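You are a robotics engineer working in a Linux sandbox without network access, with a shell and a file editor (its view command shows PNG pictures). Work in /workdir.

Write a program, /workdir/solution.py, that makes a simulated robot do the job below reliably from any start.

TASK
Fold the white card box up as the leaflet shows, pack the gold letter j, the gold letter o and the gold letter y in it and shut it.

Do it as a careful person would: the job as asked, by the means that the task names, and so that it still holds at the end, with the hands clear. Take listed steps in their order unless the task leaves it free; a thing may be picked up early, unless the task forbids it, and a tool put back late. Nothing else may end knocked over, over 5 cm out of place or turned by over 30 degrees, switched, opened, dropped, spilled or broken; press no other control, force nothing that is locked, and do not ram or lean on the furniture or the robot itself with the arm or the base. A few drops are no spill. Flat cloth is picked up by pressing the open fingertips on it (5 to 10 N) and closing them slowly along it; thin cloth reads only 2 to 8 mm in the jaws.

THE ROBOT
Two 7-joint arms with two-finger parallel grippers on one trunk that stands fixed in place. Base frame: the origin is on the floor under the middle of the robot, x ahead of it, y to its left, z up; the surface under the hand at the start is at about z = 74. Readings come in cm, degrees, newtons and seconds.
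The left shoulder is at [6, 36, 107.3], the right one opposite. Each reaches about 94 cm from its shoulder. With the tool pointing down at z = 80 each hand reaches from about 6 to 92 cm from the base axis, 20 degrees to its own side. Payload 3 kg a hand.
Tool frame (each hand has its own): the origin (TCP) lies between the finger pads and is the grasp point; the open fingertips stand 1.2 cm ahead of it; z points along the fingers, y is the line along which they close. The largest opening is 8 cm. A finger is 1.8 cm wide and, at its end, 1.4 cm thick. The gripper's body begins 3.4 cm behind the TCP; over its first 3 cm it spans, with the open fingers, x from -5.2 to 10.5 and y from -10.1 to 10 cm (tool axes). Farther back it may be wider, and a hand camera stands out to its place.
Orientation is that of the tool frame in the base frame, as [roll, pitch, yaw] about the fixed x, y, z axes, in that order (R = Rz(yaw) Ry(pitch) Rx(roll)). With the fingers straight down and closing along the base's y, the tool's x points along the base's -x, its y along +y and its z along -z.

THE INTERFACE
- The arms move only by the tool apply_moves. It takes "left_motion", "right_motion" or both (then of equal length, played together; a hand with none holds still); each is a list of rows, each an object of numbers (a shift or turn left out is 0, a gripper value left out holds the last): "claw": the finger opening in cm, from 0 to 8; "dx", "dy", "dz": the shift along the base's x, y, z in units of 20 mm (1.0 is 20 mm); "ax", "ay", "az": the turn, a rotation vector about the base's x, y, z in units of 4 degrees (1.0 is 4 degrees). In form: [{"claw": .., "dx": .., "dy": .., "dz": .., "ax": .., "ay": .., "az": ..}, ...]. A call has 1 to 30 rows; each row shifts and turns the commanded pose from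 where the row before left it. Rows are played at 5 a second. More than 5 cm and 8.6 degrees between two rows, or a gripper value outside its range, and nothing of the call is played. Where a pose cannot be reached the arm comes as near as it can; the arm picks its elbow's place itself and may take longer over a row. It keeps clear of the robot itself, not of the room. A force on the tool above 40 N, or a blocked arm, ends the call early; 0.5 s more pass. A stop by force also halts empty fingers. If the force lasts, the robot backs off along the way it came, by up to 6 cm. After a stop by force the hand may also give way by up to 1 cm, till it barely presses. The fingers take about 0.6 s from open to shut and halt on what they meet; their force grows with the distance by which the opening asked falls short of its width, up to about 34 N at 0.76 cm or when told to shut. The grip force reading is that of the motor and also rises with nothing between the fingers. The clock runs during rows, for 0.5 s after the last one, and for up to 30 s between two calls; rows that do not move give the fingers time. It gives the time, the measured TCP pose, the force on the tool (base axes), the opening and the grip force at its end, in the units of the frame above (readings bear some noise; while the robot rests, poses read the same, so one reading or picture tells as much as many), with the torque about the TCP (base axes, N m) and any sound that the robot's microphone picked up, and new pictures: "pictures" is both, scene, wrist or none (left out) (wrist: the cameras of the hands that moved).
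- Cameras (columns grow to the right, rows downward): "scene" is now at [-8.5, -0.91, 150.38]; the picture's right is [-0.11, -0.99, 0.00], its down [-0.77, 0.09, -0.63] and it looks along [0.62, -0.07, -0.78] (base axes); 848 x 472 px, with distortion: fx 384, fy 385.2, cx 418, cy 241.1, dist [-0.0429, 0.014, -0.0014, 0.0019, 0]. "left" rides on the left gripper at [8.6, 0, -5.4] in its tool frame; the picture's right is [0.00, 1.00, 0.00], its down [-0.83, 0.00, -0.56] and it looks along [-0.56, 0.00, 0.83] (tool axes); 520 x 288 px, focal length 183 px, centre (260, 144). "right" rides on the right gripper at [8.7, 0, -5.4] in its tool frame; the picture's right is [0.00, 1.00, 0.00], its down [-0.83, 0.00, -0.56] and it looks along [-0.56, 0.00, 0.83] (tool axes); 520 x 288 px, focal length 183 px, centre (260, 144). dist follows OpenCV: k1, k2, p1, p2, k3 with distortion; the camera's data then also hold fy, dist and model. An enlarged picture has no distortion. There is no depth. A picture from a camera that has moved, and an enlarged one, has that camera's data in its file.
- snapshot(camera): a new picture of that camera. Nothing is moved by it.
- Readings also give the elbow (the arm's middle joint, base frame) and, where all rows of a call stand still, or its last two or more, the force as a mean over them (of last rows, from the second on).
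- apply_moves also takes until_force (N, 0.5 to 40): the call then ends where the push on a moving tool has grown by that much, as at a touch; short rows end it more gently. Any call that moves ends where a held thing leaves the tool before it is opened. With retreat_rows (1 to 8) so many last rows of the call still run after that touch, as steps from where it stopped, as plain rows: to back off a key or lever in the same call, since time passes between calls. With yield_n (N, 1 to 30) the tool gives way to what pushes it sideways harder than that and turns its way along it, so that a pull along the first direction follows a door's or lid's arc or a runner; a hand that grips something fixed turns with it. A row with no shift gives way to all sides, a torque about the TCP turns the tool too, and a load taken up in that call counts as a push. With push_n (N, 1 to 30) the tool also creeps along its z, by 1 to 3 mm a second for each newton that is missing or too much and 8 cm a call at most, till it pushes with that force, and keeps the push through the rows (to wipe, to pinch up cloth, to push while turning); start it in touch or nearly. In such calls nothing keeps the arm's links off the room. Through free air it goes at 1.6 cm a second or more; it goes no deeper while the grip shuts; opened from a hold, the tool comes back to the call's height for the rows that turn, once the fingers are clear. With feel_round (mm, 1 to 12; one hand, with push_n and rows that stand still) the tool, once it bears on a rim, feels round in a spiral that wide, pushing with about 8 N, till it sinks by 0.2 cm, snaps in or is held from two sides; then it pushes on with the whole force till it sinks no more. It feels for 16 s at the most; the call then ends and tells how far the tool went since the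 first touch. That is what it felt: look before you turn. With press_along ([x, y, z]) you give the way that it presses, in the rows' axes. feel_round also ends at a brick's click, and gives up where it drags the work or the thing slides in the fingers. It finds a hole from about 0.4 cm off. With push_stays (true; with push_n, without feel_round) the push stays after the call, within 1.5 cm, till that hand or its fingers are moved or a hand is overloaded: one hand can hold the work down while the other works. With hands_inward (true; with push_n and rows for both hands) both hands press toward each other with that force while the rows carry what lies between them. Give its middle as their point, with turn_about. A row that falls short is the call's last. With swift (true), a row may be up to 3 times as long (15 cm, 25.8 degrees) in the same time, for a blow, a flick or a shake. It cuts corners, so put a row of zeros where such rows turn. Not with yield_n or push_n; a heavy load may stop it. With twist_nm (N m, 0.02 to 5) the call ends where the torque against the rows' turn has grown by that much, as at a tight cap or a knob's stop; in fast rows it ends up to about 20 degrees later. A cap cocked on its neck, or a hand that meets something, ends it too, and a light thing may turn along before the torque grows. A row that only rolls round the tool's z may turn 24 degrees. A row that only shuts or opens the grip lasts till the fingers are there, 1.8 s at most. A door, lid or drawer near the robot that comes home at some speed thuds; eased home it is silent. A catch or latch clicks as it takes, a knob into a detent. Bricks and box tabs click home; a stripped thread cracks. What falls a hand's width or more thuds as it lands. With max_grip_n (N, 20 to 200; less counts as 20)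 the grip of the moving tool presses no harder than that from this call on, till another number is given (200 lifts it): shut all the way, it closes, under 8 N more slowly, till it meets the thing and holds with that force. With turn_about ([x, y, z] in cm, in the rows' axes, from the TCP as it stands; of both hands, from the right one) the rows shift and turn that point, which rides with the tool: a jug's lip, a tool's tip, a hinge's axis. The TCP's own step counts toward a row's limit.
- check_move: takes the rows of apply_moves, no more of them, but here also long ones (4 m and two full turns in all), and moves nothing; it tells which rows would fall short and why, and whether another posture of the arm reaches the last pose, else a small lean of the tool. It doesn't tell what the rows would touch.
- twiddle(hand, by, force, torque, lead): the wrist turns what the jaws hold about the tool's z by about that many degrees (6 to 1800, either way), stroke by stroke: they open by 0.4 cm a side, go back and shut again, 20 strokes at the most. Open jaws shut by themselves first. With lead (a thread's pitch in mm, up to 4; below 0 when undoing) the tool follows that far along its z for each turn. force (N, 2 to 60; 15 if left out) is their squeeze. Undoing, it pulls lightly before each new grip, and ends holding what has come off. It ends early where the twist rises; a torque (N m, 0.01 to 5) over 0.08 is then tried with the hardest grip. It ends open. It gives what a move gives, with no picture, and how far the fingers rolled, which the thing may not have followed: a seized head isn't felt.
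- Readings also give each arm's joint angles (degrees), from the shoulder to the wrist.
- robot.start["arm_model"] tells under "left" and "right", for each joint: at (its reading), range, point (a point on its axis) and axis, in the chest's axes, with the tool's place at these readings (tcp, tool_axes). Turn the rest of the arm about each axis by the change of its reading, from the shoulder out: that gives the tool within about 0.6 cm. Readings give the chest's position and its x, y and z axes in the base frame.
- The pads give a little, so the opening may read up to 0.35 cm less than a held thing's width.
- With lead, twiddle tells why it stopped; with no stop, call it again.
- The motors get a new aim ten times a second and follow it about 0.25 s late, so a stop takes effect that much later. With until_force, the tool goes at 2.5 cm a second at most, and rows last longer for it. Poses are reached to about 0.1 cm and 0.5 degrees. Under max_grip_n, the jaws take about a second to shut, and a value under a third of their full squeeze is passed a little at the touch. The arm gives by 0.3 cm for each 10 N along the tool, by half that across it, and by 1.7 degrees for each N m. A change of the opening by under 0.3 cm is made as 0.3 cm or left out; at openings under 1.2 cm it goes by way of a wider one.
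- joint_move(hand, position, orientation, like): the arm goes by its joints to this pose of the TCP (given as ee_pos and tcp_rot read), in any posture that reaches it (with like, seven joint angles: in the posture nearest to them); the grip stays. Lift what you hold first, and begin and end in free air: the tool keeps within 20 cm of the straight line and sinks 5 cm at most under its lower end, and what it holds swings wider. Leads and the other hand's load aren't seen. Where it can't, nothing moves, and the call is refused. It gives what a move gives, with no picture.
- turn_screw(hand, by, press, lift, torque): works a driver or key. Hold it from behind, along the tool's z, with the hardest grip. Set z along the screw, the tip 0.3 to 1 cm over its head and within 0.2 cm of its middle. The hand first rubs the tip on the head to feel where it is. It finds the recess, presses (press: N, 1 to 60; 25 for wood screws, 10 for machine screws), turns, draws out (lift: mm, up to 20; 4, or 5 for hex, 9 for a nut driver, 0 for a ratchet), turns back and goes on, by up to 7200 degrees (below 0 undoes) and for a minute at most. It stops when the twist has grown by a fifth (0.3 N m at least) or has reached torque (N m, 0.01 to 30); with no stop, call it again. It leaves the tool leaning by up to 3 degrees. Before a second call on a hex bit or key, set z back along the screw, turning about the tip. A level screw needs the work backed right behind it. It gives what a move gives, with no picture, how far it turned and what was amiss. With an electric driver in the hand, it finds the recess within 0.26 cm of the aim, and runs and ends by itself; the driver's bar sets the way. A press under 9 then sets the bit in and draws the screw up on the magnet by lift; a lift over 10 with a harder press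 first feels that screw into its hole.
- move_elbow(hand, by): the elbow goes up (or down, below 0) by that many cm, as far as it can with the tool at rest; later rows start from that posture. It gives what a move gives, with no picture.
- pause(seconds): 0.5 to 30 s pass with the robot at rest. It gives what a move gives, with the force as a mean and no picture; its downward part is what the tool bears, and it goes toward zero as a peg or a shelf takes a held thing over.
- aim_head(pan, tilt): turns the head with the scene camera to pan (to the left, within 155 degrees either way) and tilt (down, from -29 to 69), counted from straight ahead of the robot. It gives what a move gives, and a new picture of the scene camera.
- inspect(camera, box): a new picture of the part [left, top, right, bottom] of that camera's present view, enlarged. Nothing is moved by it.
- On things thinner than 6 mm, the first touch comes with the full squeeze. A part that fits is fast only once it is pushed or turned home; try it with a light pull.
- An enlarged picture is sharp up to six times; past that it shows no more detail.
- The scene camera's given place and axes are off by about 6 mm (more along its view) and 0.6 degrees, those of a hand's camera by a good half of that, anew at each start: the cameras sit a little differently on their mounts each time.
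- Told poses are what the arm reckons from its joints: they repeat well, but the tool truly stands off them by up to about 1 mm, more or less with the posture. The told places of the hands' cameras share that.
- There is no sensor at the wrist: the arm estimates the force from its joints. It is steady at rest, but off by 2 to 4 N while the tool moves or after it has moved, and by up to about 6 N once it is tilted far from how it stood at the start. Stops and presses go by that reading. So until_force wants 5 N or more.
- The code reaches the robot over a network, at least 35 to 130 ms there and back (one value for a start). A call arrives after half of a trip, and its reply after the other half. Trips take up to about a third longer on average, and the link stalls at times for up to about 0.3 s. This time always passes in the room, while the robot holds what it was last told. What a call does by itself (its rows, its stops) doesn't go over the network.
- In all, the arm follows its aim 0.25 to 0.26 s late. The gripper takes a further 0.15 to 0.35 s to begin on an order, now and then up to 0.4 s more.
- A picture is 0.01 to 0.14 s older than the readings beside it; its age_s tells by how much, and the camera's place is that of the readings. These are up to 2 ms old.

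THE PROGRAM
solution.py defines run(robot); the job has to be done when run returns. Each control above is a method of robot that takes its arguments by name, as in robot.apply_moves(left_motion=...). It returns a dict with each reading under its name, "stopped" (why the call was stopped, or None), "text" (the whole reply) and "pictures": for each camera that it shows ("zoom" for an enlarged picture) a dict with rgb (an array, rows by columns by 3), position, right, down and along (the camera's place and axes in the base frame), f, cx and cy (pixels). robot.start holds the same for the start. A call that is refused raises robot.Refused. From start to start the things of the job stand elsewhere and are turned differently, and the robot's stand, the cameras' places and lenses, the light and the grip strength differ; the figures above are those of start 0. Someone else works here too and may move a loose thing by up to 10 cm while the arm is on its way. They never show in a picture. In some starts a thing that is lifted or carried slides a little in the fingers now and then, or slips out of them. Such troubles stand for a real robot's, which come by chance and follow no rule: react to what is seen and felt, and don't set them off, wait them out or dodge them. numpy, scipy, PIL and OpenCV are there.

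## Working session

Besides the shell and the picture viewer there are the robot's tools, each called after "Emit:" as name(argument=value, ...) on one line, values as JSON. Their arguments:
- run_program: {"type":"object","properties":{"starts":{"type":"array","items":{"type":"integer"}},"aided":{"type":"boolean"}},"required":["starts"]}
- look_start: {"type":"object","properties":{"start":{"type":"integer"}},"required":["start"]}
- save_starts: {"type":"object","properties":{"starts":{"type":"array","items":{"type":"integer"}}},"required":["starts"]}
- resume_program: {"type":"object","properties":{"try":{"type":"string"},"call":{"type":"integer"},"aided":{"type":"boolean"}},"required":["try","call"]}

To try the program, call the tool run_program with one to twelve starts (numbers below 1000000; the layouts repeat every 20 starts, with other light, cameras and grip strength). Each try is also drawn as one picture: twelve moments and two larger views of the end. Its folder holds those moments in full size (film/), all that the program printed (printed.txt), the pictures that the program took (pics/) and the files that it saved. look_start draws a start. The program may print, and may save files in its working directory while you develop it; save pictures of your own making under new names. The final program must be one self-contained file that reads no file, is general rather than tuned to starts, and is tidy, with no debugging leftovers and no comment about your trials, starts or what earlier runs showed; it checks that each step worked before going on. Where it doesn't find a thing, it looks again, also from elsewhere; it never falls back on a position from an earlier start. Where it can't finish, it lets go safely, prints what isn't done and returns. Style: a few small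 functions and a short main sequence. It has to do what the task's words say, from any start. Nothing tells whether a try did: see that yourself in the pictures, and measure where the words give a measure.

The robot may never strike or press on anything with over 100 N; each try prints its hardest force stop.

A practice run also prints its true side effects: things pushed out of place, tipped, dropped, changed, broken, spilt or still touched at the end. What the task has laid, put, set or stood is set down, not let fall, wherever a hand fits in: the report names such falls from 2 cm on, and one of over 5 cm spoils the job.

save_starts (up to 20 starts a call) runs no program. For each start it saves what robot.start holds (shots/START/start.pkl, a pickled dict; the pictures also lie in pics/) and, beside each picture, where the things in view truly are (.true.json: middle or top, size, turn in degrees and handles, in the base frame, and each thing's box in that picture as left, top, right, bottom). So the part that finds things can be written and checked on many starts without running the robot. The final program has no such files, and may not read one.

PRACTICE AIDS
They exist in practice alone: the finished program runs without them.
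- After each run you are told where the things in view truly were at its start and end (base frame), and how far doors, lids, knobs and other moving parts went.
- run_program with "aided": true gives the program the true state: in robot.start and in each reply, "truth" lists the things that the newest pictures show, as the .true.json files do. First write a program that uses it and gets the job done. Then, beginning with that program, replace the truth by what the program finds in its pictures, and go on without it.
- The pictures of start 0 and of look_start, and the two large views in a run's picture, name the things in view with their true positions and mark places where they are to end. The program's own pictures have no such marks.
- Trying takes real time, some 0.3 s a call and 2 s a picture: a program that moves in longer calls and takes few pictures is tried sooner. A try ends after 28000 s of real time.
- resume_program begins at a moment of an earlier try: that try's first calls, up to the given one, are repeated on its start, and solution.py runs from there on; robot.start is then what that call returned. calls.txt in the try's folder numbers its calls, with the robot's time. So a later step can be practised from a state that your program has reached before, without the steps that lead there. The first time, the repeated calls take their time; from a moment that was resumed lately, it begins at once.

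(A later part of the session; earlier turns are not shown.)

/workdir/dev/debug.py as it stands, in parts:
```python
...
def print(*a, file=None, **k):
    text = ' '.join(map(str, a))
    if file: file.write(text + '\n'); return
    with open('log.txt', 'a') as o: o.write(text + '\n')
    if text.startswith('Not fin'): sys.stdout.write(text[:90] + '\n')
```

Emit:
run_program(starts=[43,44,52,55,46,56,53,41], aided=true)

```text
start 43: the program ran to its end; ended at 879 s after 357 calls; force stops 0; side effects: none; picture: runs/077_start43/film.png
truly, at the start (base frame, cm): white card box middle [62.8, -24.3, 75.3], turned -176.0 degrees; gold letter j middle [74.5, 3.3, 76.0], turned -164.0 degrees; white card box inside top [62.8, -24.4, 75.5], turned -176.0 degrees; gold letter o middle [82.1, 9.2, 76.0], turned -3.0 degrees; gold letter y middle [52.4, 8.1, 76.0], turned 74.0 degrees; white card box back wall middle [63.6, -35.1, 75.3], turned to -0.0 degrees (shut 90.0, open 0.0); white card box right back ear middle [52.3, -35.8, 75.3], turned to 0.0 degrees (shut 90.0, open 0.0); white card box right side middle [51.5, -25.1, 75.3], turned to 0.0 degrees (shut 90.0, open 0.0); white card box lid middle [64.3, -45.3, 75.3], turned to -0.0 degrees (shut 90.0, open 0.0); white card box right lid wing middle [54.1, -46.4, 75.3], turned to 0.0 degrees (shut 90.0, open 0.0); white card box left back ear middle [74.8, -34.2, 75.3], turned to 0.0 degrees (shut 90.0, open 0.0); white card box left side middle [74.1, -23.5, 75.3], turned to -0.0 degrees (shut 90.0, open 0.0); white card box left lid wing middle [74.5, -44.9, 75.3], turned to 0.0 degrees (shut 90.0, open 0.0); white card box front wall middle [62.0, -13.5, 75.3], turned to -0.0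 degrees (shut 90.0, open 0.0); white card box inner wall middle [61.6, -7.6, 75.3], turned to 0.0 degrees (shut 90.0, open 0.0); white card box right front ear middle [50.8, -14.3, 75.3], turned to -0.0 degrees (shut 90.0, open 0.0)
truly, at the end (base frame, cm): white card box wall top middle [55.0, -12.8, 80.7], turned to 82.2 degrees (shut 90.0, open 0.0); white card box front wall middle [55.0, -12.5, 78.0], turned to 89.5 degrees (shut 90.0, open 0.0); white card box inner wall middle [55.0, -13.2, 78.1], turned to 97.0 degrees (shut 90.0, open 0.0); white card box lid flap middle [55.0, -13.6, 77.8], turned to 85.1 degrees (shut 90.0, open 0.0); white card box lid middle [55.2, -21.3, 80.3], turned to 94.7 degrees (shut 90.0, open 0.0); white card box right side middle [46.5, -20.8, 78.0], turned to 89.7 degrees (shut 90.0, open 0.0); white card box left side middle [63.8, -20.5, 78.0], turned to 89.9 degrees (shut 90.0, open 0.0); white card box back wall middle [55.3, -28.9, 78.0], turned to 87.8 degrees (shut 90.0, open 0.0); packing board middle [74.6, -16.8, 74.6], turned -88.0 degrees; box leaflet middle [90.3, -16.2, 88.5], turned -88.0 degrees
truly, parts that move: white card box back wall turns from 90 (shut) to 0 (open) degrees: -0 at the start, -2.4 to 90.5 on the way, 87.8 at the end; white card box right back ear turns from 90 (shut) to 0 (open) degrees: 0 at the start, -16.3 to 152.1 on the way, 89.7 at the end; white card box right side turns from 90 (shut) to 0 (open) degrees: 0 at the start, -4 to 143.5 on the way, 89.7 at the end; white card box lid turns from 90 (shut) to 0 (open) degrees: -0 at the start, -1.1 to 94.7 on the way, 94.7 at the end; white card box right lid wing turns from 90 (shut) to 0 (open) degrees: 0 at the start, 0 to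 146.2 on the way, 88.1 at the end; white card box left back ear turns from 90 (shut) to 0 (open) degrees: 0 at the start, -19.3 to 150.6 on the way, 89.5 at the end; white card box left side turns from 90 (shut) to 0 (open) degrees: -0 at the start, -0 to 144.8 on the way, 89.9 at the end; white card box left lid wing turns from 90 (shut) to 0 (open) degrees: 0 at the start, 0 to 149.8 on the way, 88.1 at the end

start 44: the program ran to its end; ended at 962 s after 397 calls; force stops 0; side effects: none; picture: runs/077_start44/film.png
truly, at the start (base frame, cm): white card box middle [57.3, -2.0, 75.3], turned 179.0 degrees; gold letter j middle [68.7, 28.4, 76.0], turned -104.0 degrees; white card box inside top [57.3, -2.1, 75.5], turned 179.0 degrees; gold letter o middle [56.3, 26.5, 76.0], turned -87.0 degrees; gold letter y middle [65.5, 20.5, 76.0], turned 82.0 degrees; white card box right side middle [45.9, -1.9, 75.3], turned to -0.0 degrees (shut 90.0, open 0.0); white card box right back ear middle [45.8, -12.6, 75.3], turned to 0.0 degrees (shut 90.0, open 0.0); white card box back wall middle [57.1, -12.8, 75.3], turned to -0.0 degrees (shut 90.0, open 0.0); white card box right front ear middle [46.1, 8.9, 75.3], turned to -0.0 degrees (shut 90.0, open 0.0); white card box front wall middle [57.4, 8.8, 75.3], turned to -0.0 degrees (shut 90.0, open 0.0); white card box wall top middle [57.4, 11.8, 75.3], turned to -0.0 degrees (shut 90.0, open 0.0); white card box right lid wing middle [46.8, -23.3, 75.3], turned to 0.0 degrees (shut 90.0, open 0.0); white card box left side middle [68.6, -2.1, 75.3], turned to -0.0 degrees (shut 90.0, open 0.0); packing board middle [68.0, -4.8, 74.6], turned -91.0 degrees; white card box lid middle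 [57.0, -23.1, 75.3], turned to 0.0 degrees (shut 90.0, open 0.0); white card box inner wall middle [57.4, 14.8, 75.3], turned to -0.0 degrees (shut 90.0, open 0.0)
truly, at the end (base frame, cm): white card box middle [56.7, 11.7, 75.3], turned -173.0 degrees; gold letter j middle [54.3, 14.7, 76.3], turned -84.0 degrees; white card box inside top [56.8, 11.5, 75.5], turned -173.0 degrees; gold letter o middle [56.0, 6.9, 76.3], turned 90.0 degrees; gold letter y middle [61.1, 11.8, 76.3], turned 7.0 degrees; white card box lid flap middle [59.5, -11.4, 90.6], turned to 63.1 degrees (shut 90.0, open 0.0); white card box wall top middle [55.8, 19.5, 80.7], turned to 88.0 degrees (shut 90.0, open 0.0); white card box inner wall middle [55.9, 19.1, 78.1], turned to 91.2 degrees (shut 90.0, open 0.0); white card box front wall middle [55.8, 19.8, 78.0], turned to 89.5 degrees (shut 90.0, open 0.0); white card box right side middle [48.2, 10.7, 78.0], turned to 91.4 degrees (shut 90.0, open 0.0); white card box left side middle [65.3, 12.7, 78.0], turned to 89.5 degrees (shut 90.0, open 0.0); white card box right lid wing middle [50.6, -6.3, 84.9], turned to 89.5 degrees (shut 90.0, open 0.0); white card box lid middle [58.9, -6.5, 83.2], turned to 14.7 degrees (shut 90.0, open 0.0); white card box left back ear middle [63.4, 4.4, 78.0], turned to 86.2 degrees (shut 90.0, open 0.0); white card box right back ear middle [52.1, 3.2, 77.9], turned to 88.2 degrees (shut 90.0, open 0.0); white card box left lid wing middle [66.9, -4.4, 84.9], turned to 89.7 degrees (shut 90.0, open 0.0)
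truly, parts that move: white card box right side turns from 90 (shut) to 0 (open) degrees: -0 at the start, -0.8 to 146.2 on the way, 91.4 at the end; white card box right back ear turns from 90 (shut) to 0 (open) degrees: 0 at the start, -23.5 to 152.5 on the way, 88.2 at the end; white card box back wall turns from 90 (shut) to 0 (open) degrees: -0 at the start, -2.3 to 81.6 on the way, 29.1 at the end; white card box right front ear turns from 90 (shut) to 0 (open) degrees: -0 at the start, -23.2 to 148.8 on the way, 89.6 at the end; white card box front wall turns from 90 (shut) to 0 (open) degrees: -0 at the start, -0.3 to 90.5 on the way, 89.5 at the end; white card box wall top turns from 90 (shut) to 0 (open) degrees: -0 at the start, -0.5 to 98.1 on the way, 88 at the end; white card box right lid wing turns from 90 (shut) to 0 (open) degrees: 0 at the start, 0 to 152.7 on the way, 89.5 at the end; white card box left side turns from 90 (shut) to 0 (open) degrees: -0 at the start, -0 to 144.8 on the way, 89.5 at the end

start 52: the program ran to its end; ended at 277 s after 116 calls; force stops 0; side effects: none; picture: runs/077_start52/film.png
truly, at the start (base frame, cm): white card box middle [43.1, -17.3, 75.3], turned -180.0 degrees; gold letter j middle [62.0, 9.6, 76.0], turned -70.0 degrees; white card box inside top [43.1, -17.5, 75.5], turned -180.0 degrees; gold letter o middle [52.8, 8.9, 76.0], turned -25.0 degrees; gold letter y middle [32.3, 12.4, 76.0], turned 42.0 degrees; red t-shirt middle [66.0, 32.5, 77.6], its own corners (two of the hem, then the upper outer ends) [[65.6, 40.4, 74.5], [66.4, 33.2, 74.5], [56.2, 27.6, 74.5], [73.7, 38.0, 74.5]], the middle of its top edge [63.7, 24.1, 74.9], 20% lying open; shirt basket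 middle [65.1, 32.8, 78.0], turned -180.0 degrees; white card box back wall middle [43.1, -28.1, 75.3], turned to -0.0 degrees (shut 90.0, open 0.0); box leaflet middle [69.6, -20.0, 88.5], turned -90.0 degrees; white card box left side middle [54.4, -17.3, 75.3], turned to -0.0 degrees (shut 90.0, open 0.0); white card box left back ear middle [54.4, -28.1, 75.3], turned to 0.0 degrees (shut 90.0, open 0.0); packing board middle [53.9, -20.0, 74.6], turned -90.0 degrees; white card box right side middle [31.8, -17.3, 75.3], turned to -0.0 degrees (shut 90.0, open 0.0); white card box front wall middle [43.1, -6.5, 75.3], turned to -0.0 degrees (shut 90.0, open 0.0); white card box right back ear middle [31.8, -28.1, 75.3], turned to 0.0 degrees (shut 90.0, open 0.0); white card box lid middle [43.1, -38.4, 75.3], turned to 0.0 degrees (shut 90.0, open 0.0)
truly, at the end (base frame, cm): white card box middle [41.7, -17.5, 75.4], turned -180.0 degrees; gold letter j middle [62.0, 9.5, 76.0], turned -70.0 degrees; white card box inside top [41.7, -17.6, 75.5], turned -180.0 degrees; gold letter o middle [52.8, 8.8, 76.0], turned -25.0 degrees; gold letter y middle [32.3, 12.4, 76.0], turned 42.0 degrees; white card box wall top middle [41.6, -3.6, 75.4], turned to -0.2 degrees (shut 90.0, open 0.0); white card box inner wall middle [41.6, -0.7, 75.4], turned to 0.2 degrees (shut 90.0, open 0.0); white card box front wall middle [41.6, -6.6, 75.4], turned to -0.0 degrees (shut 90.0, open 0.0); white card box left front ear middle [52.6, -6.7, 76.6], turned to 0.0 degrees (shut 90.0, open 0.0); white card box right front ear middle [30.6, -6.7, 76.6], turned to 0.3 degrees (shut 90.0, open 0.0); white card box lid middle [41.7, -38.6, 75.3], turned to -0.0 degrees (shut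 90.0, open 0.0); white card box lid flap middle [41.8, -48.4, 75.3], turned to 0.0 degrees (shut 90.0, open 0.0); white card box left side middle [52.6, -17.4, 76.6], turned to 28.9 degrees (shut 90.0, open 0.0); white card box right side middle [30.6, -17.5, 76.6], turned to 27.2 degrees (shut 90.0, open 0.0); white card box right lid wing middle [31.5, -39.0, 75.3], turned to 0.0 degrees (shut 90.0, open 0.0); white card box left lid wing middle [52.0, -38.9, 75.3], turned to -0.0 degrees (shut 90.0, open 0.0)
truly, parts that move: white card box back wall turns from 90 (shut) to 0 (open) degrees: -0 at the start, -0.2 to -0 on the way, 0 at the end; white card box left side turns from 90 (shut) to 0 (open) degrees: -0 at the start, -0 to 62.9 on the way, 28.9 at the end; white card box left back ear turns from 90 (shut) to 0 (open) degrees: 0 at the start, 0 to 0 on the way, 0 at the end; white card box right side turns from 90 (shut) to 0 (open) degrees: -0 at the start, -0.1 to 60.4 on the way, 27.2 at the end; white card box front wall turns from 90 (shut) to 0 (open) degrees: -0 at the start, -0 to 0.4 on the way, -0 at the end; white card box right back ear turns from 90 (shut) to 0 (open) degrees: 0 at the start, 0 to 0.1 on the way, 0.1 at the end; white card box lid turns from 90 (shut) to 0 (open) degrees: 0 at the start, 0 to 0.1 on the way, -0 at the end; white card box left lid wing turns from 90 (shut) to 0 (open) degrees: 0 at the start, 0 to 0 on the way, -0 at the end
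Not finished: could not stand side

start 55: the program ran to its end; ended at 838 s after 360 calls; force stops 0; side effects: none; picture: runs/077_start55/film.png
truly, at the start (base frame, cm): white card box middle [47.0, -5.7, 75.3], turned 174.0 degrees; gold letter j middle [60.8, 18.8, 76.0], turned -147.0 degrees; white card box inside top [47.0, -5.9, 75.5], turned 174.0 degrees; gold letter o middle [49.7, 17.6, 76.0], turned -141.0 degrees; gold letter y middle [38.1, 22.5, 76.0], turned 47.0 degrees; box leaflet middle [73.1, -10.9, 88.5], turned -96.0 degrees; white card box left back ear middle [57.2, -17.5, 75.3], turned to 0.0 degrees (shut 90.0, open 0.0); white card box inner wall middle [48.6, 11.0, 75.3], turned to -0.0 degrees (shut 90.0, open 0.0); white card box left side middle [58.3, -6.8, 75.3], turned to -0.0 degrees (shut 90.0, open 0.0); packing board middle [57.5, -9.4, 74.6], turned -96.0 degrees; white card box back wall middle [45.9, -16.5, 75.3], turned to -0.0 degrees (shut 90.0, open 0.0); white card box wall top middle [48.3, 8.1, 75.3], turned to -0.0 degrees (shut 90.0, open 0.0); red t-shirt middle [66.0, 42.5, 77.6], its own corners (two of the hem, then the upper outer ends) [[65.6, 50.4, 74.5], [66.4, 43.2, 74.5], [56.2, 37.6, 74.5], [73.7, 48.0, 74.5]], the middle of its top edge [63.7, 34.1, 74.9], 20% lying open; shirt basket middle [65.1, 42.8, 78.0], turned -180.0 degrees; white card box left lid wing middle [55.1, -28.0, 75.3], turned to 0.0 degrees (shut 90.0, open 0.0); white card box front wall middle [48.0, 5.1, 75.3], turned to -0.0 degrees (shut 90.0, open 0.0)
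truly, at the end (base frame, cm): white card box wall top middle [48.1, 0.4, 80.7], turned to 87.0 degrees (shut 90.0, open 0.0); white card box front wall middle [48.1, 0.8, 78.0], turned to 89.5 degrees (shut 90.0, open 0.0); white card box inner wall middle [48.1, 0.0, 78.1], turned to 92.2 degrees (shut 90.0, open 0.0); white card box lid middle [48.0, -8.1, 80.3], turned to 94.7 degrees (shut 90.0, open 0.0); white card box left side middle [56.6, -7.6, 78.0], turned to 90.0 degrees (shut 90.0, open 0.0); white card box right side middle [39.3, -7.2, 78.0], turned to 89.7 degrees (shut 90.0, open 0.0); white card box back wall middle [47.8, -15.7, 78.0], turned to 87.8 degrees (shut 90.0, open 0.0); packing board middle [57.5, -9.4, 74.6], turned -96.0 degrees; box leaflet middle [73.1, -10.9, 88.5], turned -96.0 degrees; red t-shirt middle [66.0, 42.5, 77.6], its own corners (two of the hem, then the upper outer ends) [[65.6, 50.4, 74.5], [66.4, 43.2, 74.5], [56.2, 37.6, 74.5], [73.7, 48.0, 74.5]], the middle of its top edge [63.7, 34.1, 74.9], 20% lying open; shirt basket middle [65.1, 42.8, 78.0], turned -180.0 degrees
truly, parts that move: white card box left back ear turns from 90 (shut) to 0 (open) degrees: 0 at the start, -17.1 to 149.1 on the way, 89.5 at the end; white card box inner wall turns from 90 (shut) to 0 (open) degrees: -0 at the start, -4.3 to 106.5 on the way, 92.2 at the end; white card box left side turns from 90 (shut) to 0 (open) degrees: -0 at the start, -0 to 143.9 on the way, 90 at the end; white card box back wall turns from 90 (shut) to 0 (open) degrees: -0 at the start, -1.7 to 90.5 on the way, 87.8 at the end; white card box wall top turns from 90 (shut) to 0 (open) degrees: -0 at the start, -0.4 to 98.1 on the way, 87 at the end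; white card box left lid wing turns from 90 (shut) to 0 (open) degrees: 0 at the start, 0 to 151.9 on the way, 88.6 at the end; white card box front wall turns from 90 (shut) to 0 (open) degrees: -0 at the start, -0.2 to 90.5 on the way, 89.5 at the end; white card box lid turns from 90 (shut) to 0 (open) degrees: 0 at the start, -1 to 94.7 on the way, 94.7 at the end

start 46: the program ran to its end; ended at 935 s after 394 calls; force stops 0; side effects: none; picture: runs/077_start46/film.png
truly, at the start (base frame, cm): white card box middle [44.9, -10.7, 75.3], turned 176.0 degrees; gold letter j middle [61.5, 16.8, 76.0], turned -103.0 degrees; white card box inside top [44.9, -10.9, 75.5], turned 176.0 degrees; gold letter o middle [46.4, 19.4, 76.0], turned 61.0 degrees; gold letter y middle [36.9, 17.2, 76.0], turned -87.0 degrees; box leaflet middle [71.2, -15.0, 88.5], turned -94.0 degrees; white card box left back ear middle [55.5, -22.2, 75.3], turned to 0.0 degrees (shut 90.0, open 0.0); white card box left side middle [56.2, -11.4, 75.3], turned to -0.0 degrees (shut 90.0, open 0.0); packing board middle [55.5, -14.1, 74.6], turned -94.0 degrees; red t-shirt middle [66.0, 42.5, 77.6], its own corners (two of the hem, then the upper outer ends) [[65.6, 50.4, 74.5], [66.4, 43.2, 74.5], [56.2, 37.6, 74.5], [73.7, 48.0, 74.5]], the middle of its top edge [63.7, 34.1, 74.9], 20% lying open; white card box back wall middle [44.2, -21.5, 75.3], turned to -0.0 degrees (shut 90.0, open 0.0); shirt basket middle [65.1, 42.8, 78.0], turned 180.0 degrees; white card box left lid wing middle [53.8, -32.8, 75.3], turned to 0.0 degrees (shut 90.0, open 0.0); white card box left front ear middle [56.8, -0.7, 75.3], turned to -0.0 degrees (shut 90.0, open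 0.0); white card box lid middle [43.6, -31.8, 75.3], turned to 0.0 degrees (shut 90.0, open 0.0); white card box front wall middle [45.6, 0.1, 75.3], turned to -0.0 degrees (shut 90.0, open 0.0)
truly, at the end (base frame, cm): white card box middle [47.1, 6.7, 75.3], turned -179.0 degrees; gold letter j middle [44.8, 10.2, 76.3], turned -93.0 degrees; white card box inside top [47.1, 6.5, 75.5], turned -179.0 degrees; gold letter o middle [46.1, 2.6, 76.3], turned -90.0 degrees; gold letter y middle [51.7, 6.0, 76.3], turned 1.0 degrees; white card box lid flap middle [47.5, -10.4, 94.7], turned to 61.4 degrees (shut 90.0, open 0.0); white card box wall top middle [46.9, 14.6, 80.7], turned to 87.5 degrees (shut 90.0, open 0.0); white card box inner wall middle [46.9, 14.2, 78.1], turned to 91.7 degrees (shut 90.0, open 0.0); white card box front wall middle [46.9, 14.9, 78.0], turned to 89.5 degrees (shut 90.0, open 0.0); white card box lid middle [47.4, -8.5, 86.0], turned to 20.4 degrees (shut 90.0, open 0.0); white card box left side middle [55.7, 6.9, 78.0], turned to 89.8 degrees (shut 90.0, open 0.0); white card box left lid wing middle [55.7, -6.6, 87.2], turned to 86.7 degrees (shut 90.0, open 0.0); white card box right side middle [38.4, 6.5, 78.0], turned to 89.1 degrees (shut 90.0, open 0.0); white card box right lid wing middle [39.2, -7.0, 87.2], turned to 89.1 degrees (shut 90.0, open 0.0); white card box left back ear middle [53.0, -1.1, 78.0], turned to 87.4 degrees (shut 90.0, open 0.0); white card box right back ear middle [41.5, -1.4, 78.0], turned to 87.5 degrees (shut 90.0, open 0.0)
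truly, parts that move: white card box left back ear turns from 90 (shut) to 0 (open) degrees: 0 at the start, -23.3 to 150.5 on the way, 87.4 at the end; white card box left side turns from 90 (shut) to 0 (open) degrees: -0 at the start, -0 to 146.3 on the way, 89.8 at the end; white card box back wall turns from 90 (shut) to 0 (open) degrees: -0 at the start, -2.5 to 87.1 on the way, 44.5 at the end; white card box left lid wing turns from 90 (shut) to 0 (open) degrees: 0 at the start, 0 to 148.1 on the way, 86.7 at the end; white card box left front ear turns from 90 (shut) to 0 (open) degrees: -0 at the start, -23 to 147.7 on the way, 89.6 at the end; white card box lid turns from 90 (shut) to 0 (open) degrees: 0 at the start, -1.4 to 28.9 on the way, 20.4 at the end; white card box front wall turns from 90 (shut) to 0 (open) degrees: -0 at the start, -0.3 to 90.5 on the way, 89.5 at the end; white card box lid flap turns from 90 (shut) to 0 (open) degrees: 0 at the start, -15 to 112.1 on the way, 61.4 at the end
Not finished: the box is nowhere to be seen

start 56: the program ran to its end; ended at 44 s after 18 calls; force stops 1, the hardest at 40 N; side effects: none; picture: runs/077_start56/film.png
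truly, at the start (base frame, cm): white card box middle [67.6, -10.0, 75.3], turned 180.0 degrees; gold letter j middle [79.9, 16.2, 76.0], turned -40.0 degrees; white card box inside top [67.6, -10.2, 75.5], turned 180.0 degrees; gold letter o middle [70.6, 13.9, 76.0], turned -45.0 degrees; gold letter y middle [54.8, 11.4, 76.0], turned -55.0 degrees; white card box right lid wing middle [57.2, -31.4, 75.3], turned to 0.0 degrees (shut 90.0, open 0.0); white card box right back ear middle [56.2, -20.7, 75.3], turned to 0.0 degrees (shut 90.0, open 0.0); white card box lid middle [67.5, -31.1, 75.3], turned to 0.0 degrees (shut 90.0, open 0.0); white card box back wall middle [67.5, -20.8, 75.3], turned to -0.0 degrees (shut 90.0, open 0.0); white card box lid flap middle [67.4, -41.0, 75.3], turned to 0.0 degrees (shut 90.0, open 0.0); white card box right side middle [56.3, -9.9, 75.3], turned to -0.0 degrees (shut 90.0, open 0.0); white card box left lid wing middle [77.7, -31.5, 75.3], turned to 0.0 degrees (shut 90.0, open 0.0); white card box left back ear middle [78.8, -20.8, 75.3], turned to 0.0 degrees (shut 90.0, open 0.0); white card box inner wall middle [67.7, 6.7, 75.3], turned to -0.0 degrees (shut 90.0, open 0.0); packing board middle [78.4, -12.8, 74.6], turned -90.0 degrees; white card box right front ear middle [56.4, 0.8, 75.3], turned to -0.0 degrees (shut 90.0, open 0.0)
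truly, at the end (base frame, cm): white card box middle [67.6, -10.0, 75.3], turned 180.0 degrees; gold letter j middle [79.9, 16.2, 76.0], turned -40.0 degrees; white card box inside top [67.6, -10.2, 75.5], turned 180.0 degrees; gold letter o middle [70.6, 13.9, 76.0], turned -45.0 degrees; gold letter y middle [54.8, 11.4, 76.0], turned -55.0 degrees; box leaflet middle [94.1, -12.9, 88.5], turned -90.0 degrees; white card box left side middle [78.9, -10.1, 75.3], turned to 0.0 degrees (shut 90.0, open 0.0); packing board middle [78.4, -12.8, 74.6], turned -90.0 degrees; white card box left back ear middle [78.8, -20.8, 75.4], turned to 0.0 degrees (shut 90.0, open 0.0); white card box left front ear middle [79.0, 0.7, 75.3], turned to -0.0 degrees (shut 90.0, open 0.0); white card box back wall middle [67.5, -20.8, 75.3], turned to 0.0 degrees (shut 90.0, open 0.0); white card box left lid wing middle [77.7, -31.5, 75.3], turned to 0.0 degrees (shut 90.0, open 0.0); white card box front wall middle [67.7, 0.8, 75.3], turned to -0.0 degrees (shut 90.0, open 0.0); white card box wall top middle [67.7, 3.8, 75.3], turned to 0.0 degrees (shut 90.0, open 0.0); white card box lid middle [67.5, -31.1, 75.3], turned to -0.0 degrees (shut 90.0, open 0.0); white card box inner wall middle [67.7, 6.8, 75.3], turned to 0.0 degrees (shut 90.0, open 0.0)
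truly, parts that move: white card box right lid wing turns from 90 (shut) to 0 (open) degrees: 0 at the start, 0 to 0 on the way, -0 at the end; white card box right back ear turns from 90 (shut) to 0 (open) degrees: 0 at the start, 0 to 0 on the way, 0 at the end; white card box lid turns from 90 (shut) to 0 (open) degrees: 0 at the start, 0 to 0 on the way, -0 at the end; white card box back wall turns from 90 (shut) to 0 (open) degrees: -0 at the start, -0 to -0 on the way, 0 at the end; white card box lid flap turns from 90 (shut) to 0 (open) degrees: 0 at the start, 0 to 0 on the way, 0 at the end; white card box right side turns from 90 (shut) to 0 (open) degrees: -0 at the start, -0 to -0 on the way, 0 at the end; white card box left lid wing turns from 90 (shut) to 0 (open) degrees: 0 at the start, 0 to 0 on the way, 0 at the end; white card box left back ear turns from 90 (shut) to 0 (open) degrees: 0 at the start, 0 to 0 on the way, 0 at the end
Not finished: stopped in row 3 (right hand): the force on the tool passed its limit at 40

start 53: the program ran to its end; ended at 861 s after 366 calls; force stops 1, the hardest at 40 N; side effects: none; picture: runs/077_start53/film.png
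truly, at the start (base frame, cm): white card box middle [61.2, -21.1, 75.3], turned 177.0 degrees; gold letter j middle [77.6, 2.7, 76.0], turned -60.0 degrees; white card box inside top [61.2, -21.3, 75.5], turned 177.0 degrees; gold letter o middle [62.0, 2.2, 76.0], turned -30.0 degrees; gold letter y middle [49.9, 2.1, 76.0], turned 151.0 degrees; red t-shirt middle [81.0, 27.5, 77.6], its own corners (two of the hem, then the upper outer ends) [[80.6, 35.4, 74.5], [81.4, 28.2, 74.5], [71.2, 22.6, 74.5], [88.7, 33.0, 74.5]], the middle of its top edge [78.7, 19.1, 74.9], 20% lying open; white card box right back ear middle [49.4, -31.2, 75.3], turned to 0.0 degrees (shut 90.0, open 0.0); shirt basket middle [80.1, 27.8, 78.0], turned 180.0 degrees; white card box right lid wing middle [49.8, -42.0, 75.3], turned to 0.0 degrees (shut 90.0, open 0.0); white card box right side middle [49.9, -20.5, 75.3], turned to -0.0 degrees (shut 90.0, open 0.0); white card box back wall middle [60.7, -31.9, 75.3], turned to -0.0 degrees (shut 90.0, open 0.0); white card box inner wall middle [62.2, -4.4, 75.3], turned to -0.0 degrees (shut 90.0, open 0.0); white card box lid middle [60.1, -42.2, 75.3], turned to 0.0 degrees (shut 90.0, open 0.0); white card box wall top middle [62.0, -7.3, 75.3], turned to -0.0 degrees (shut 90.0, open 0.0); white card box lid flap middle [59.6, -52.0, 75.3], turned to 0.0 degrees (shut 90.0, open 0.0); white card box front wall middle [61.8, -10.3, 75.3], turned to -0.0 degrees (shut 90.0, open 0.0)
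truly, at the end (base frame, cm): white card box wall top middle [56.0, -12.0, 80.7], turned to 84.6 degrees (shut 90.0, open 0.0); white card box front wall middle [56.1, -11.7, 78.0], turned to 89.5 degrees (shut 90.0, open 0.0); white card box inner wall middle [56.0, -12.4, 78.1], turned to 94.6 degrees (shut 90.0, open 0.0); white card box lid flap middle [56.0, -12.9, 77.8], turned to 85.1 degrees (shut 90.0, open 0.0); white card box lid middle [55.5, -20.6, 80.3], turned to 94.7 degrees (shut 90.0, open 0.0); white card box left side middle [64.2, -20.4, 78.0], turned to 89.7 degrees (shut 90.0, open 0.0); white card box right side middle [46.9, -19.4, 78.0], turned to 89.7 degrees (shut 90.0, open 0.0); white card box back wall middle [55.1, -28.1, 78.0], turned to 87.7 degrees (shut 90.0, open 0.0); packing board middle [71.9, -24.4, 74.6], turned -93.0 degrees; box leaflet middle [87.6, -25.2, 88.5], turned -93.0 degrees
truly, parts that move: white card box right back ear turns from 90 (shut) to 0 (open) degrees: 0 at the start, -19.3 to 154 on the way, 89.7 at the end; white card box right lid wing turns from 90 (shut) to 0 (open) degrees: 0 at the start, 0 to 148.3 on the way, 88.1 at the end; white card box right side turns from 90 (shut) to 0 (open) degrees: -0 at the start, -2.3 to 144.8 on the way, 89.7 at the end; white card box back wall turns from 90 (shut) to 0 (open) degrees: -0 at the start, -2.3 to 90.5 on the way, 87.7 at the end; white card box inner wall turns from 90 (shut) to 0 (open) degrees: -0 at the start, -4.7 to 105.3 on the way, 94.6 at the end; white card box lid turns from 90 (shut) to 0 (open) degrees: 0 at the start, -1 to 94.7 on the way, 94.7 at the end; white card box wall top turns from 90 (shut) to 0 (open) degrees: -0 at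 the start, -0.4 to 97.7 on the way, 84.6 at the end; white card box lid flap turns from 90 (shut) to 0 (open) degrees: 0 at the start, -13.5 to 112.3 on the way, 85.1 at the end

start 41: the program ran to its end; ended at 889 s after 377 calls; force stops 2, the hardest at 43 N; side effects: none; picture: runs/077_start41/film.png
truly, at the start (base frame, cm): white card box middle [53.7, -10.5, 75.3], turned -176.0 degrees; gold letter j middle [69.0, 21.5, 76.0], turned 82.0 degrees; white card box inside top [53.8, -10.6, 75.5], turned -176.0 degrees; gold letter o middle [57.5, 19.0, 76.0], turned -94.0 degrees; gold letter y middle [48.4, 21.0, 76.0], turned -3.0 degrees; white card box right side middle [42.4, -11.3, 75.3], turned to -0.0 degrees (shut 90.0, open 0.0); white card box back wall middle [54.5, -21.3, 75.3], turned to -0.0 degrees (shut 90.0, open 0.0); white card box front wall middle [53.0, 0.3, 75.3], turned to -0.0 degrees (shut 90.0, open 0.0); white card box right back ear middle [43.2, -22.0, 75.3], turned to 0.0 degrees (shut 90.0, open 0.0); white card box right front ear middle [41.7, -0.5, 75.3], turned to -0.0 degrees (shut 90.0, open 0.0); white card box left side middle [65.0, -9.7, 75.3], turned to -0.0 degrees (shut 90.0, open 0.0); white card box wall top middle [52.8, 3.3, 75.3], turned to -0.0 degrees (shut 90.0, open 0.0); white card box inner wall middle [52.6, 6.3, 75.3], turned to 0.0 degrees (shut 90.0, open 0.0); white card box left back ear middle [65.8, -20.4, 75.3], turned to 0.0 degrees (shut 90.0, open 0.0); white card box left front ear middle [64.3, 1.1, 75.3], turned to -0.0 degrees (shut 90.0, open 0.0); packing board middle [67.8, -10.2, 74.6], turned -90.0 degrees
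truly, at the end (base frame, cm): white card box middle [52.9, -14.0, 75.3], turned 169.0 degrees; gold letter j middle [71.0, 20.9, 76.0], turned 81.0 degrees; white card box inside top [52.9, -14.2, 75.5], turned 169.0 degrees; gold letter o middle [59.5, 18.5, 76.0], turned -95.0 degrees; gold letter y middle [50.5, 20.7, 76.0], turned -3.0 degrees; white card box lid flap middle [48.0, -39.5, 87.8], turned to 60.3 degrees (shut 90.0, open 0.0); white card box left lid wing middle [57.5, -34.0, 83.5], turned to 88.0 degrees (shut 90.0, open 0.0); white card box right lid wing middle [41.2, -30.8, 83.5], turned to 87.8 degrees (shut 90.0, open 0.0); white card box lid middle [49.2, -33.2, 81.6], turned to 6.2 degrees (shut 90.0, open 0.0); white card box wall top middle [54.4, -6.3, 80.7], turned to 82.1 degrees (shut 90.0, open 0.0); white card box front wall middle [54.5, -6.0, 78.0], turned to 89.5 degrees (shut 90.0, open 0.0); white card box inner wall middle [54.3, -6.7, 78.1], turned to 97.1 degrees (shut 90.0, open 0.0); white card box back wall middle [50.9, -24.4, 76.5], turned to 25.4 degrees (shut 90.0, open 0.0); white card box left back ear middle [57.0, -23.0, 78.0], turned to 87.0 degrees (shut 90.0, open 0.0); white card box right back ear middle [45.7, -20.7, 78.1], turned to 88.5 degrees (shut 90.0, open 0.0); white card box left side middle [61.4, -15.7, 78.0], turned to 90.4 degrees (shut 90.0, open 0.0)
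truly, parts that move: white card box right side turns from 90 (shut) to 0 (open) degrees: -0 at the start, -4.8 to 145 on the way, 88.9 at the end; white card box back wall turns from 90 (shut) to 0 (open) degrees: -0 at the start, -2.4 to 34.8 on the way, 25.4 at the end; white card box front wall turns from 90 (shut) to 0 (open) degrees: -0 at the start, -1.4 to 90.5 on the way, 89.5 at the end; white card box right back ear turns from 90 (shut) to 0 (open) degrees: 0 at the start, -19.8 to 152 on the way, 88.5 at the end; white card box right front ear turns from 90 (shut) to 0 (open) degrees: -0 at the start, -19.5 to 151.6 on the way, 89.6 at the end; white card box left side turns from 90 (shut) to 0 (open) degrees: -0 at the start, -0 to 144.3 on the way, 90.4 at the end; white card box wall top turns from 90 (shut) to 0 (open) degrees: -0 at the start, -0.4 to 98.1 on the way, 82.1 at the end; white card box inner wall turns from 90 (shut) to 0 (open) degrees: 0 at the start, -3.5 to 107.8 on the way, 97.1 at the end
Not finished: could not pack the letter j
```

```bash
cd /workdir; python3 dev/log.py 077 | cut -c1-230
```

```text
== 41: surv z75.15 look 26 26 85 84 {While trying to fold ear: STOP limit at 40 N} -6 <81 fold_ear fold_ear:625 stopped in row 12 (left hand): the force on the tool passed it> {While trying to fold ear: STOP limit at 43 N} -1(mv 2
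== 43: surv z75.17 look 28 <32 lift_side [park:467 l would meet the other arm 0.3/0.0]> 25 84 85 89 89 86 88 -0/32/3 43/32/4 <146 raise_fro front:90/43> 90/80/99C look 35/8 35/5/55 35/6/54 look 35/8/63 <238 fold_flap back:9/35> -0
== 44: surv z75.15 look 26 26 85 <58 stand_sid sN:75/85> 87 85 87 89 87 86 0/30/4 34/36/9 <157 raise_fro front:91/34 lF26@raise_front_wall:654> 90/89/91 <184 lock_fron lF22@lock_front_wall:679 C> 35/8 35/5/54 36/5/55 36/7/63 <244 
== 46: surv z75.19 look 26 27 85 86 86 88 86 87 -0/32/3 40/38/1 <149 raise_fro lF27@raise_front_wall:654> 90/80/99C {While trying to raise lid: the fingers missed the flap} -2/0 <179 raise_lid flap:-1/27> 31/10 31/7/55 look 32/7/5
== 52: surv z75.16 look 22 29 27 27 <76 stand_sid [stand_side:589 r would meet the robot's body 2.7/6.0] [stand_side:590 r would meet the robot's body 0.7/1.0]> 27 <88 stand_sid [stand_side:589 r would meet the robot's body 0.9/2.
== 53: surv z75.18 look 26 27 85 85 88 90 86 86 -0/30/4 43/32/3 <146 raise_fro front:90/43> 90/79/100C {While trying to raise lid: the fingers missed the flap} -2/4 32/12 32/9/55 32/9/54 look 4/12/63 <246 fold_flap flap:97/63> {Wh
== 55: surv z75.24 look 26 26 85 84 89 89 86 87 0/30/5 44/30/3 90/84/95C {While trying to raise lid: the fingers missed the flap} 0/4 33/9 33/6/54 look 33/5/54 look 33/8/63 <253 fold_flap back:8/33 flap:92/63> 0/3/89 <272 crease_w
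== 56: {12 t34 survey z75.13 a-232 mv -2.9,0.6,1 err 3.07 -0.02 1.1 search 3.0,-0.6,-1 search 2.9,-0.7,-1} {Not finished: STOP limit at 40 N}
```

```bash
cd /workdir
for s in 44 46; do echo == $s; tail -n 9 runs/077_start$s/log.txt | cut -c1-420; done
```

```text
== 44
324 o 3.5,28.8,273 true 3.3,28.7,0.8,270 t0 yaw-90
325 o 3.4,28.7,276 true 3.3,28.7,0.8,270 t0 yaw-177
335 o -1.3,-3.9,264 true -1.5,-3.7,1.1,84 t0 yaw-90 grip 3.53/6.5
336 y 12.4,22.3,81 true 12.2,22.2,0.8,79 t0 yaw-90
337 y 12.2,22.3,78 true 12.2,22.2,0.8,79 t0 yaw-9
346 y 4.3,-0.3,0 true 4.1,-0.3,1.1,0 t0 yaw-90 grip 1.12/3.7
347 t828 look a226 back=14 lid=18 mv -0.1,-0.0,0 err 0.11 0.09 -0.5 rim:51/87 inner:109/92 back:21/14 lid:8/18 flap:93/58
373 t897 shut_lid a-403 back=42 lid=21 mv 2.9,14.3,-1 err -11.37 -15.69 -3.3 front:96/90 rim:51/88 inner:107/91 lid:37/21 flap:90/63 search -11.1,-15.8,-3
397 t962 shut_lid a-97 back=29 lid=15 mv 11.0,15.4,8 err 1.19 -8.04 -4.3 front:100/90 rim:51/88 inner:107/91 back:92/29 lid:102/15 flap:94/63 sN:85/91 eNf:83/90 search -0.4,-8.3,-6
== 46
314 o 0.4,30.5,246 true 0.4,30.4,0.8,64 t0 yaw-90
315 o 0.6,30.5,246 true 0.4,30.4,0.8,64 t0 yaw-24
325 o -0.9,-3.9,282 true -1.0,-3.8,1.1,269 t0 yaw-90 grip 3.46/7.1
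326 y -8.8,27.8,276 true -9.0,27.7,0.8,276 t0 yaw-90
327 y -8.8,27.8,276 true -9.0,27.7,0.8,276 t0 yaw-174
337 y 4.7,-0.4,0 true 4.5,-0.6,1.1,360 t0 yaw-90 pick_letter:1059 stopped in row 4 (left hand): the held thing left the tool; th grip 1.12/4.3
338 t789 look a347 back=30 lid=7 mv -0.0,0.0,-0 err 0.09 -0.04 -0.1 rim:48/83 inner:112/96
362 t854 shut_lid a-245 back=48 lid=20 mv 2.4,13.1,-2 err 2.74 -7.87 -13.4 rim:47/88 inner:112/92 back:39/48 lid:41/20 wF:93/87 search 1.5,-8.7,-13
Not finished: the box is nowhere to be seen
```

```bash
cd /workdir; python3 dev/log.py 077 all 44 | sed -n '12,24p' | cut -c1-200; grep -E "^(34[8-9]|35[0-9]|36[0-9]) " runs/077_start44/trace.txt | cut -c1-150; echo;  grep -E "^(339|34[0-9]|35[0-5]) " runs/077_start46/trace.txt | cut -c1-150
```

```text
128 t312 fold_ear a324 eFb=86 mv -0.0,-0.1,-1 err 0.15 0.13 0.2 
144 t345 lift_inner_wall a348 front=0 rim=30 inner=4 mv 0.0,-0.2,1 err 0.16 0.23 -0.2 
157 t378 raise_front_wall a269 front=34 rim=36 inner=9 mv 0.0,-0.4,0 err 0.12 0.24 0.3 front:91/34 rim:85/36 inner:-16/9 eFf:93/87 lF26@raise_front_wall:654
184 t435 lock_front_wall a193 front=90 rim=89 inner=91 mv -0.0,-0.0,1 err 0.14 0.09 -0.7 rim:71/89 inner:103/91 lF22@lock_front_wall:679 lock_front_wall:677 heard: click, click
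201 t474 raise_lid a222 back=35 lid=8 mv -0.0,-0.1,-0 err 0.05 0.04 0.4 rim:69/88 inner:103/91 lid:2/8
214 t505 fold_wing a285 back=35 lid=5 wF=54 mv -0.0,-0.0,1 err 0.08 -0.02 -0.5 rim:65/87 inner:103/92
230 t546 fold_wing a309 back=36 lid=5 wN=55 mv -0.1,-0.1,1 err 0.11 0.04 -0.4 rim:66/86 inner:105/93
244 t579 fold_flap a302 back=36 lid=7 flap=63 mv -0.1,0.1,0 err 0.16 -0.02 -0.4 rim:65/86 inner:106/93 back:9/36 flap:100/63
260 t616 crease_wing a319 back=-0 lid=3 wF=90 mv -0.3,-0.1,-1 err 0.15 -0.02 0.3 rim:62/85 inner:107/94 flap:97/63 eNf:84/90 rF15@crease_wing:834
276 t652 crease_wing a257 back=-0 lid=3 wN=90 mv 0.1,-0.3,1 err 0.08 -0.00 0.2 rim:59/84 inner:108/95 flap:93/63 rF18@crease_wing:834
290 t687 raise_folded_lid a267 back=8 lid=18 mv -0.1,0.1,1 err 0.06 0.02 -0.5 rim:57/86 inner:110/94 back:17/8 lid:5/18 flap:93/60
304 t721 raise_folded_lid a279 back=8 lid=18 mv -0.1,-0.0,0 err 0.10 0.03 -0.5 rim:54/87 inner:109/92 back:17/8 flap:93/58
305 j 15.9,30.1,252 true 15.7,29.9,0.8,253 t0 yaw-90
348 press_front:723 l [54.14  5.79 86.34] F[ 1  1 -1] g8.01/0.0 q[-58  89  72 128 -77  31 -31]
349 press_front:724 l [54.11  5.76 83.14] F[2 0 0] g8.01/0.0 q[-54  84  67 127 -73  23 -34]
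350 press_front:724 l [54.11  5.8  82.32] F[-1  1  1] g8.01/0.0 q[-54  85  66 127 -74  22 -34]
351 press_front:725 l [54.16  5.81 82.28] F[ 0  1 15] g8.01/0.0 q[-54  85  66 127 -73  22 -35]
352 swing_lid_over:869 r [ 55.75 -29.59  82.25] F[ 0 -2  2] g7.98/0.2 q[-83  81  70 130 -49  45 -73]
353 swing_lid_over:870 r [ 54.93 -11.8   92.81] F[-1 -1 -1] g7.98/0.0 q[-65  74  80 133 -49  35 -50]
354 swing_lid_over:871 r [ 54.99 -11.9   82.59] F[ 0 -4  5] g7.98/0.0 q[-60  78  67 129 -55  27 -54]
355 swing_lid_over:872 r [55.04 -4.86 85.97] F[ 0 -1  1] g7.98/0.1 q[-44  62  68 125 -55  30 -32]
356 swing_lid_over:872 r [54.66 -8.43 84.16] F[ 0 -3  0] g7.98/0.0 q[-40  48  59 131 -31  20  34]
357 shut_lid:890 l [53.69 11.05 81.54] F[ 0  0 -2] g8.01/0.1 q[-62  84  65 131 -70  24 -42]
358 shut_lid:893 l [53.91 10.63 90.58] F[ 1  2 -1] g8.01/0.1 q[-60  66  79 132 -64  39 -29]
359 shut_lid:894 r [54.56 -7.7  82.7 ] F[-2 -2  0] g7.98/0.1 q[-37  49  57 130 -31  18  34]
360 shut_lid:895 l [54.15  5.19 84.98] F[-1  2 -3] g8.01/0.0 q[-44  64  70 125 -70  39 -20]
361 shut_lid:896 l [54.15  5.89 82.47] F[1 2 1] g8.01/0.0 q[-43  66  68 124 -72  38 -19] r [54.62 -7.71 80.51] F[ 0 -1  2] g7.98/0.0 q[-34  51  53 129
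362 shut_lid:898 l [53.93 10.42 88.5 ] F[0 1 1] g8.01/0.0 q[-55  62  77 130 -66  42 -25]
363 shut_lid:899 r [54.56 -7.69 79.02] F[-3 -1  1] g7.98/0.0 q[-32  52  51 128 -33  14  34]
365 shut_lid:901 r [ 54.66 -11.73  85.98] F[ 0 -1  1] g7.98/0.1 q[-48  47  64 133 -30  22  31]
366 park:467 r [ 54.58 -11.81  87.15] F[ 1 -3  0] g7.98/0.0 q[-50  46  66 134 -29  24  30]
367 park:468 l [53.85 11.84 97.13] F[ 1  2 -2] g8.01/0.1 q[-57  52  90 127 -54  61 -26] r [ 55.45 -27.29 100.14] F[ 1 -2  2] g7.98/0.1 q[-81  50  97 1

339 press_front:723 l [44.86 -3.04 86.37] F[0 0 1] g8.0/0.0 q[-47  88  71 132 -90  27 -15]
340 press_front:724 l [44.87 -3.02 83.19] F[1 0 1] g8.0/0.0 q[-43  82  64 130 -89  18 -15]
341 press_front:724 l [44.86 -3.01 82.36] F[ 0 -1  1] g8.0/0.0 q[-42  83  63 130 -89  18 -15]
342 press_front:725 l [44.86 -3.05 82.32] F[ 0  0 14] g8.0/0.0 q[-42  83  63 129 -89  17 -16]
343 swing_lid_over:869 r [ 42.93 -38.42  82.43] F[ 1 -2  0] g8.0/0.0 q[-116   84   69  149  -60   53  -75]
344 swing_lid_over:870 r [ 43.85 -20.58  93.05] F[ 1 -3  0] g8.0/0.1 q[-95  79  82 156 -63  39 -44]
345 swing_lid_over:871 r [ 43.9  -20.79  82.75] F[ 1 -3  2] g8.0/0.1 q[-88  80  64 151 -76  30 -46]
346 swing_lid_over:872 r [ 44.64 -13.89  86.13] F[ 0 -1 -1] g8.0/0.0 q[-72  69  75 148 -80  35 -15]
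347 swing_lid_over:872 r [ 44.1  -17.15  84.24] F[ 2 -1  0] g8.0/0.1 q[-72  58  70 151 -74  25  62]
348 shut_lid:890 l [45.16  2.27 81.52] F[0 0 0] g8.0/0.0 q[-51  82  62 134 -86  18 -23]
349 shut_lid:893 l [45.27  1.82 90.67] F[0 0 0] g8.0/0.1 q[-51  66  80 137 -71  37 -17]
350 shut_lid:894 r [ 44.19 -16.48  82.71] F[ 0 -1  1] g8.0/0.1 q[-68  58  66 149 -77  23  65]
351 shut_lid:895 l [44.93 -3.65 85.02] F[ 1 -1  1] g8.0/0.0 q[-34  65  72 128 -76  39  -8]
352 shut_lid:896 l [44.95 -3.02 82.54] F[1 0 1] g8.0/0.1 q[-33  66  68 128 -78  37  -8] r [ 44.18 -16.5   80.59] F[0 0 2] g8.0/0.0 q[-65  59  62 147 -
353 shut_lid:898 l [45.2   1.61 88.55] F[1 1 1] g8.0/0.0 q[-46  62  78 135 -70  41 -14]
354 shut_lid:899 r [ 44.16 -16.44  79.11] F[ 1 -2  2] g8.0/0.2 q[-63  61  59 146 -84  20  68]
```

```bash
cd /workdir; ls runs/077_start46/film runs/077_start44/film | tr '\n' ' '; grep -n -E "^ *(34[3-7]) " runs/077_start46/calls.txt | cut -c1-200; python3 dev/log.py 077 all 46 | sed -n '13,26p' | cut -c1-170
```

```text
runs/077_start44/film: 00_0s.png 01_37s.png 02_79s.png 03_116s.png 04_173s.png 05_248s.png 06_393s.png 07_551s.png 08_721s.png 09_848s.png 10_894s.png 11_962s.png  runs/077_start46/film: 00_0s.png 01_36s.png 02_75s.png 03_112s.png 04_169s.png 05_241s.png 06_383s.png 07_529s.png 08_697s.png 09_816s.png 10_926s.png 11_935s.png 343:343 800.3 s apply_moves
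344:344 804.4 s apply_moves
345:345 809.2 s apply_moves
346:346 815.8 s apply_moves
347:347 820.1 s apply_moves
149 t352 raise_front_wall a270 front=40 rim=38 inner=1 mv 0.1,-0.4,1 err 0.16 0.08 -0.4 inner:7/1 lF27@raise_front_wall:654
167 t389 lock_front_wall a303 front=90 rim=80 inner=99 mv 0.0,0.0,0 err 0.05 0.02 -0.2 rim:58/80 inner:105/99 lock_front_wall:679 heard: click, click
While trying to raise lid: the fingers missed the flap
179 t412 raise_lid a303 back=-2 lid=0 mv -0.1,0.6,0 err 0.07 -0.14 0.2 rim:56/77 flap:-1/27 rF14@pinch_flap:748
196 t451 raise_lid a333 back=31 lid=10 mv -0.1,-0.1,-0 err 0.09 -0.04 0.1 rim:54/77 lid:5/10
209 t481 fold_wing a339 back=31 lid=7 wF=55 mv -0.1,0.0,-0 err 0.05 -0.16 0.2 rim:54/77 inner:108/102
216 t497 look a355  mv 0.0,-0.1,-0 err 0.04 -0.07 0.3 rim:52/77 inner:110/102
232 t535 fold_wing a382 back=32 lid=7 wN=54 mv 0.1,-0.0,-0 err 0.08 -0.12 0.3 rim:51/78 inner:110/102 eNf:83/90
239 t551 look a388  mv 0.0,0.0,0 err 0.05 -0.06 -0.2 rim:51/78 inner:111/101 eNf:84/90
253 t583 fold_flap a412 back=32 lid=10 flap=63 mv -0.1,-0.0,0 err 0.18 0.05 -0.4 rim:50/77 inner:111/102 back:5/32 flap:76/63
269 t620 crease_wing a376 back=-0 lid=3 wF=87 mv -0.4,-0.2,-2 err 0.08 0.05 0.4 rim:48/78 inner:112/101 flap:74/62 rF17@crease_wing:834
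288 t667 crease_wing a347 back=1 lid=3 wN=89 mv 0.0,-0.0,1 err 0.09 0.00 -0.1 rim:48/78 inner:111/101 flap:74/62 rF19@crease_wing:834
302 t702 raise_folded_lid a383 back=1 lid=7 mv -0.1,0.1,0 err 0.04 -0.01 0.1 rim:47/83 inner:110/96 back:31/1
303 j 15.8,28.7,261 true 15.6,28.6,0.8,260 t0 yaw-90
```

```bash
cd /workdir; python3 - <<'EOF'
from PIL import Image
import glob
fs=[sorted(glob.glob(f'runs/077_start{s}/film/*.png'))[i] for s in (44,46) for i in (9,10)]
ims=[Image.open(f) for f in fs]; print(fs, ims[0].size)
w,h=ims[0].size
m=Image.new('RGB',(2*w,2*h))
for i,im in enumerate(ims): m.paste(im,((i%2)*w,(i//2)*h))
m.thumbnail((1400,1000)); m.save('/tmp/m.png')
EOF
```

```text
['runs/077_start44/film/09_848s.png', 'runs/077_start44/film/10_894s.png', 'runs/077_start46/film/09_816s.png', 'runs/077_start46/film/10_926s.png'] (640, 400)
```

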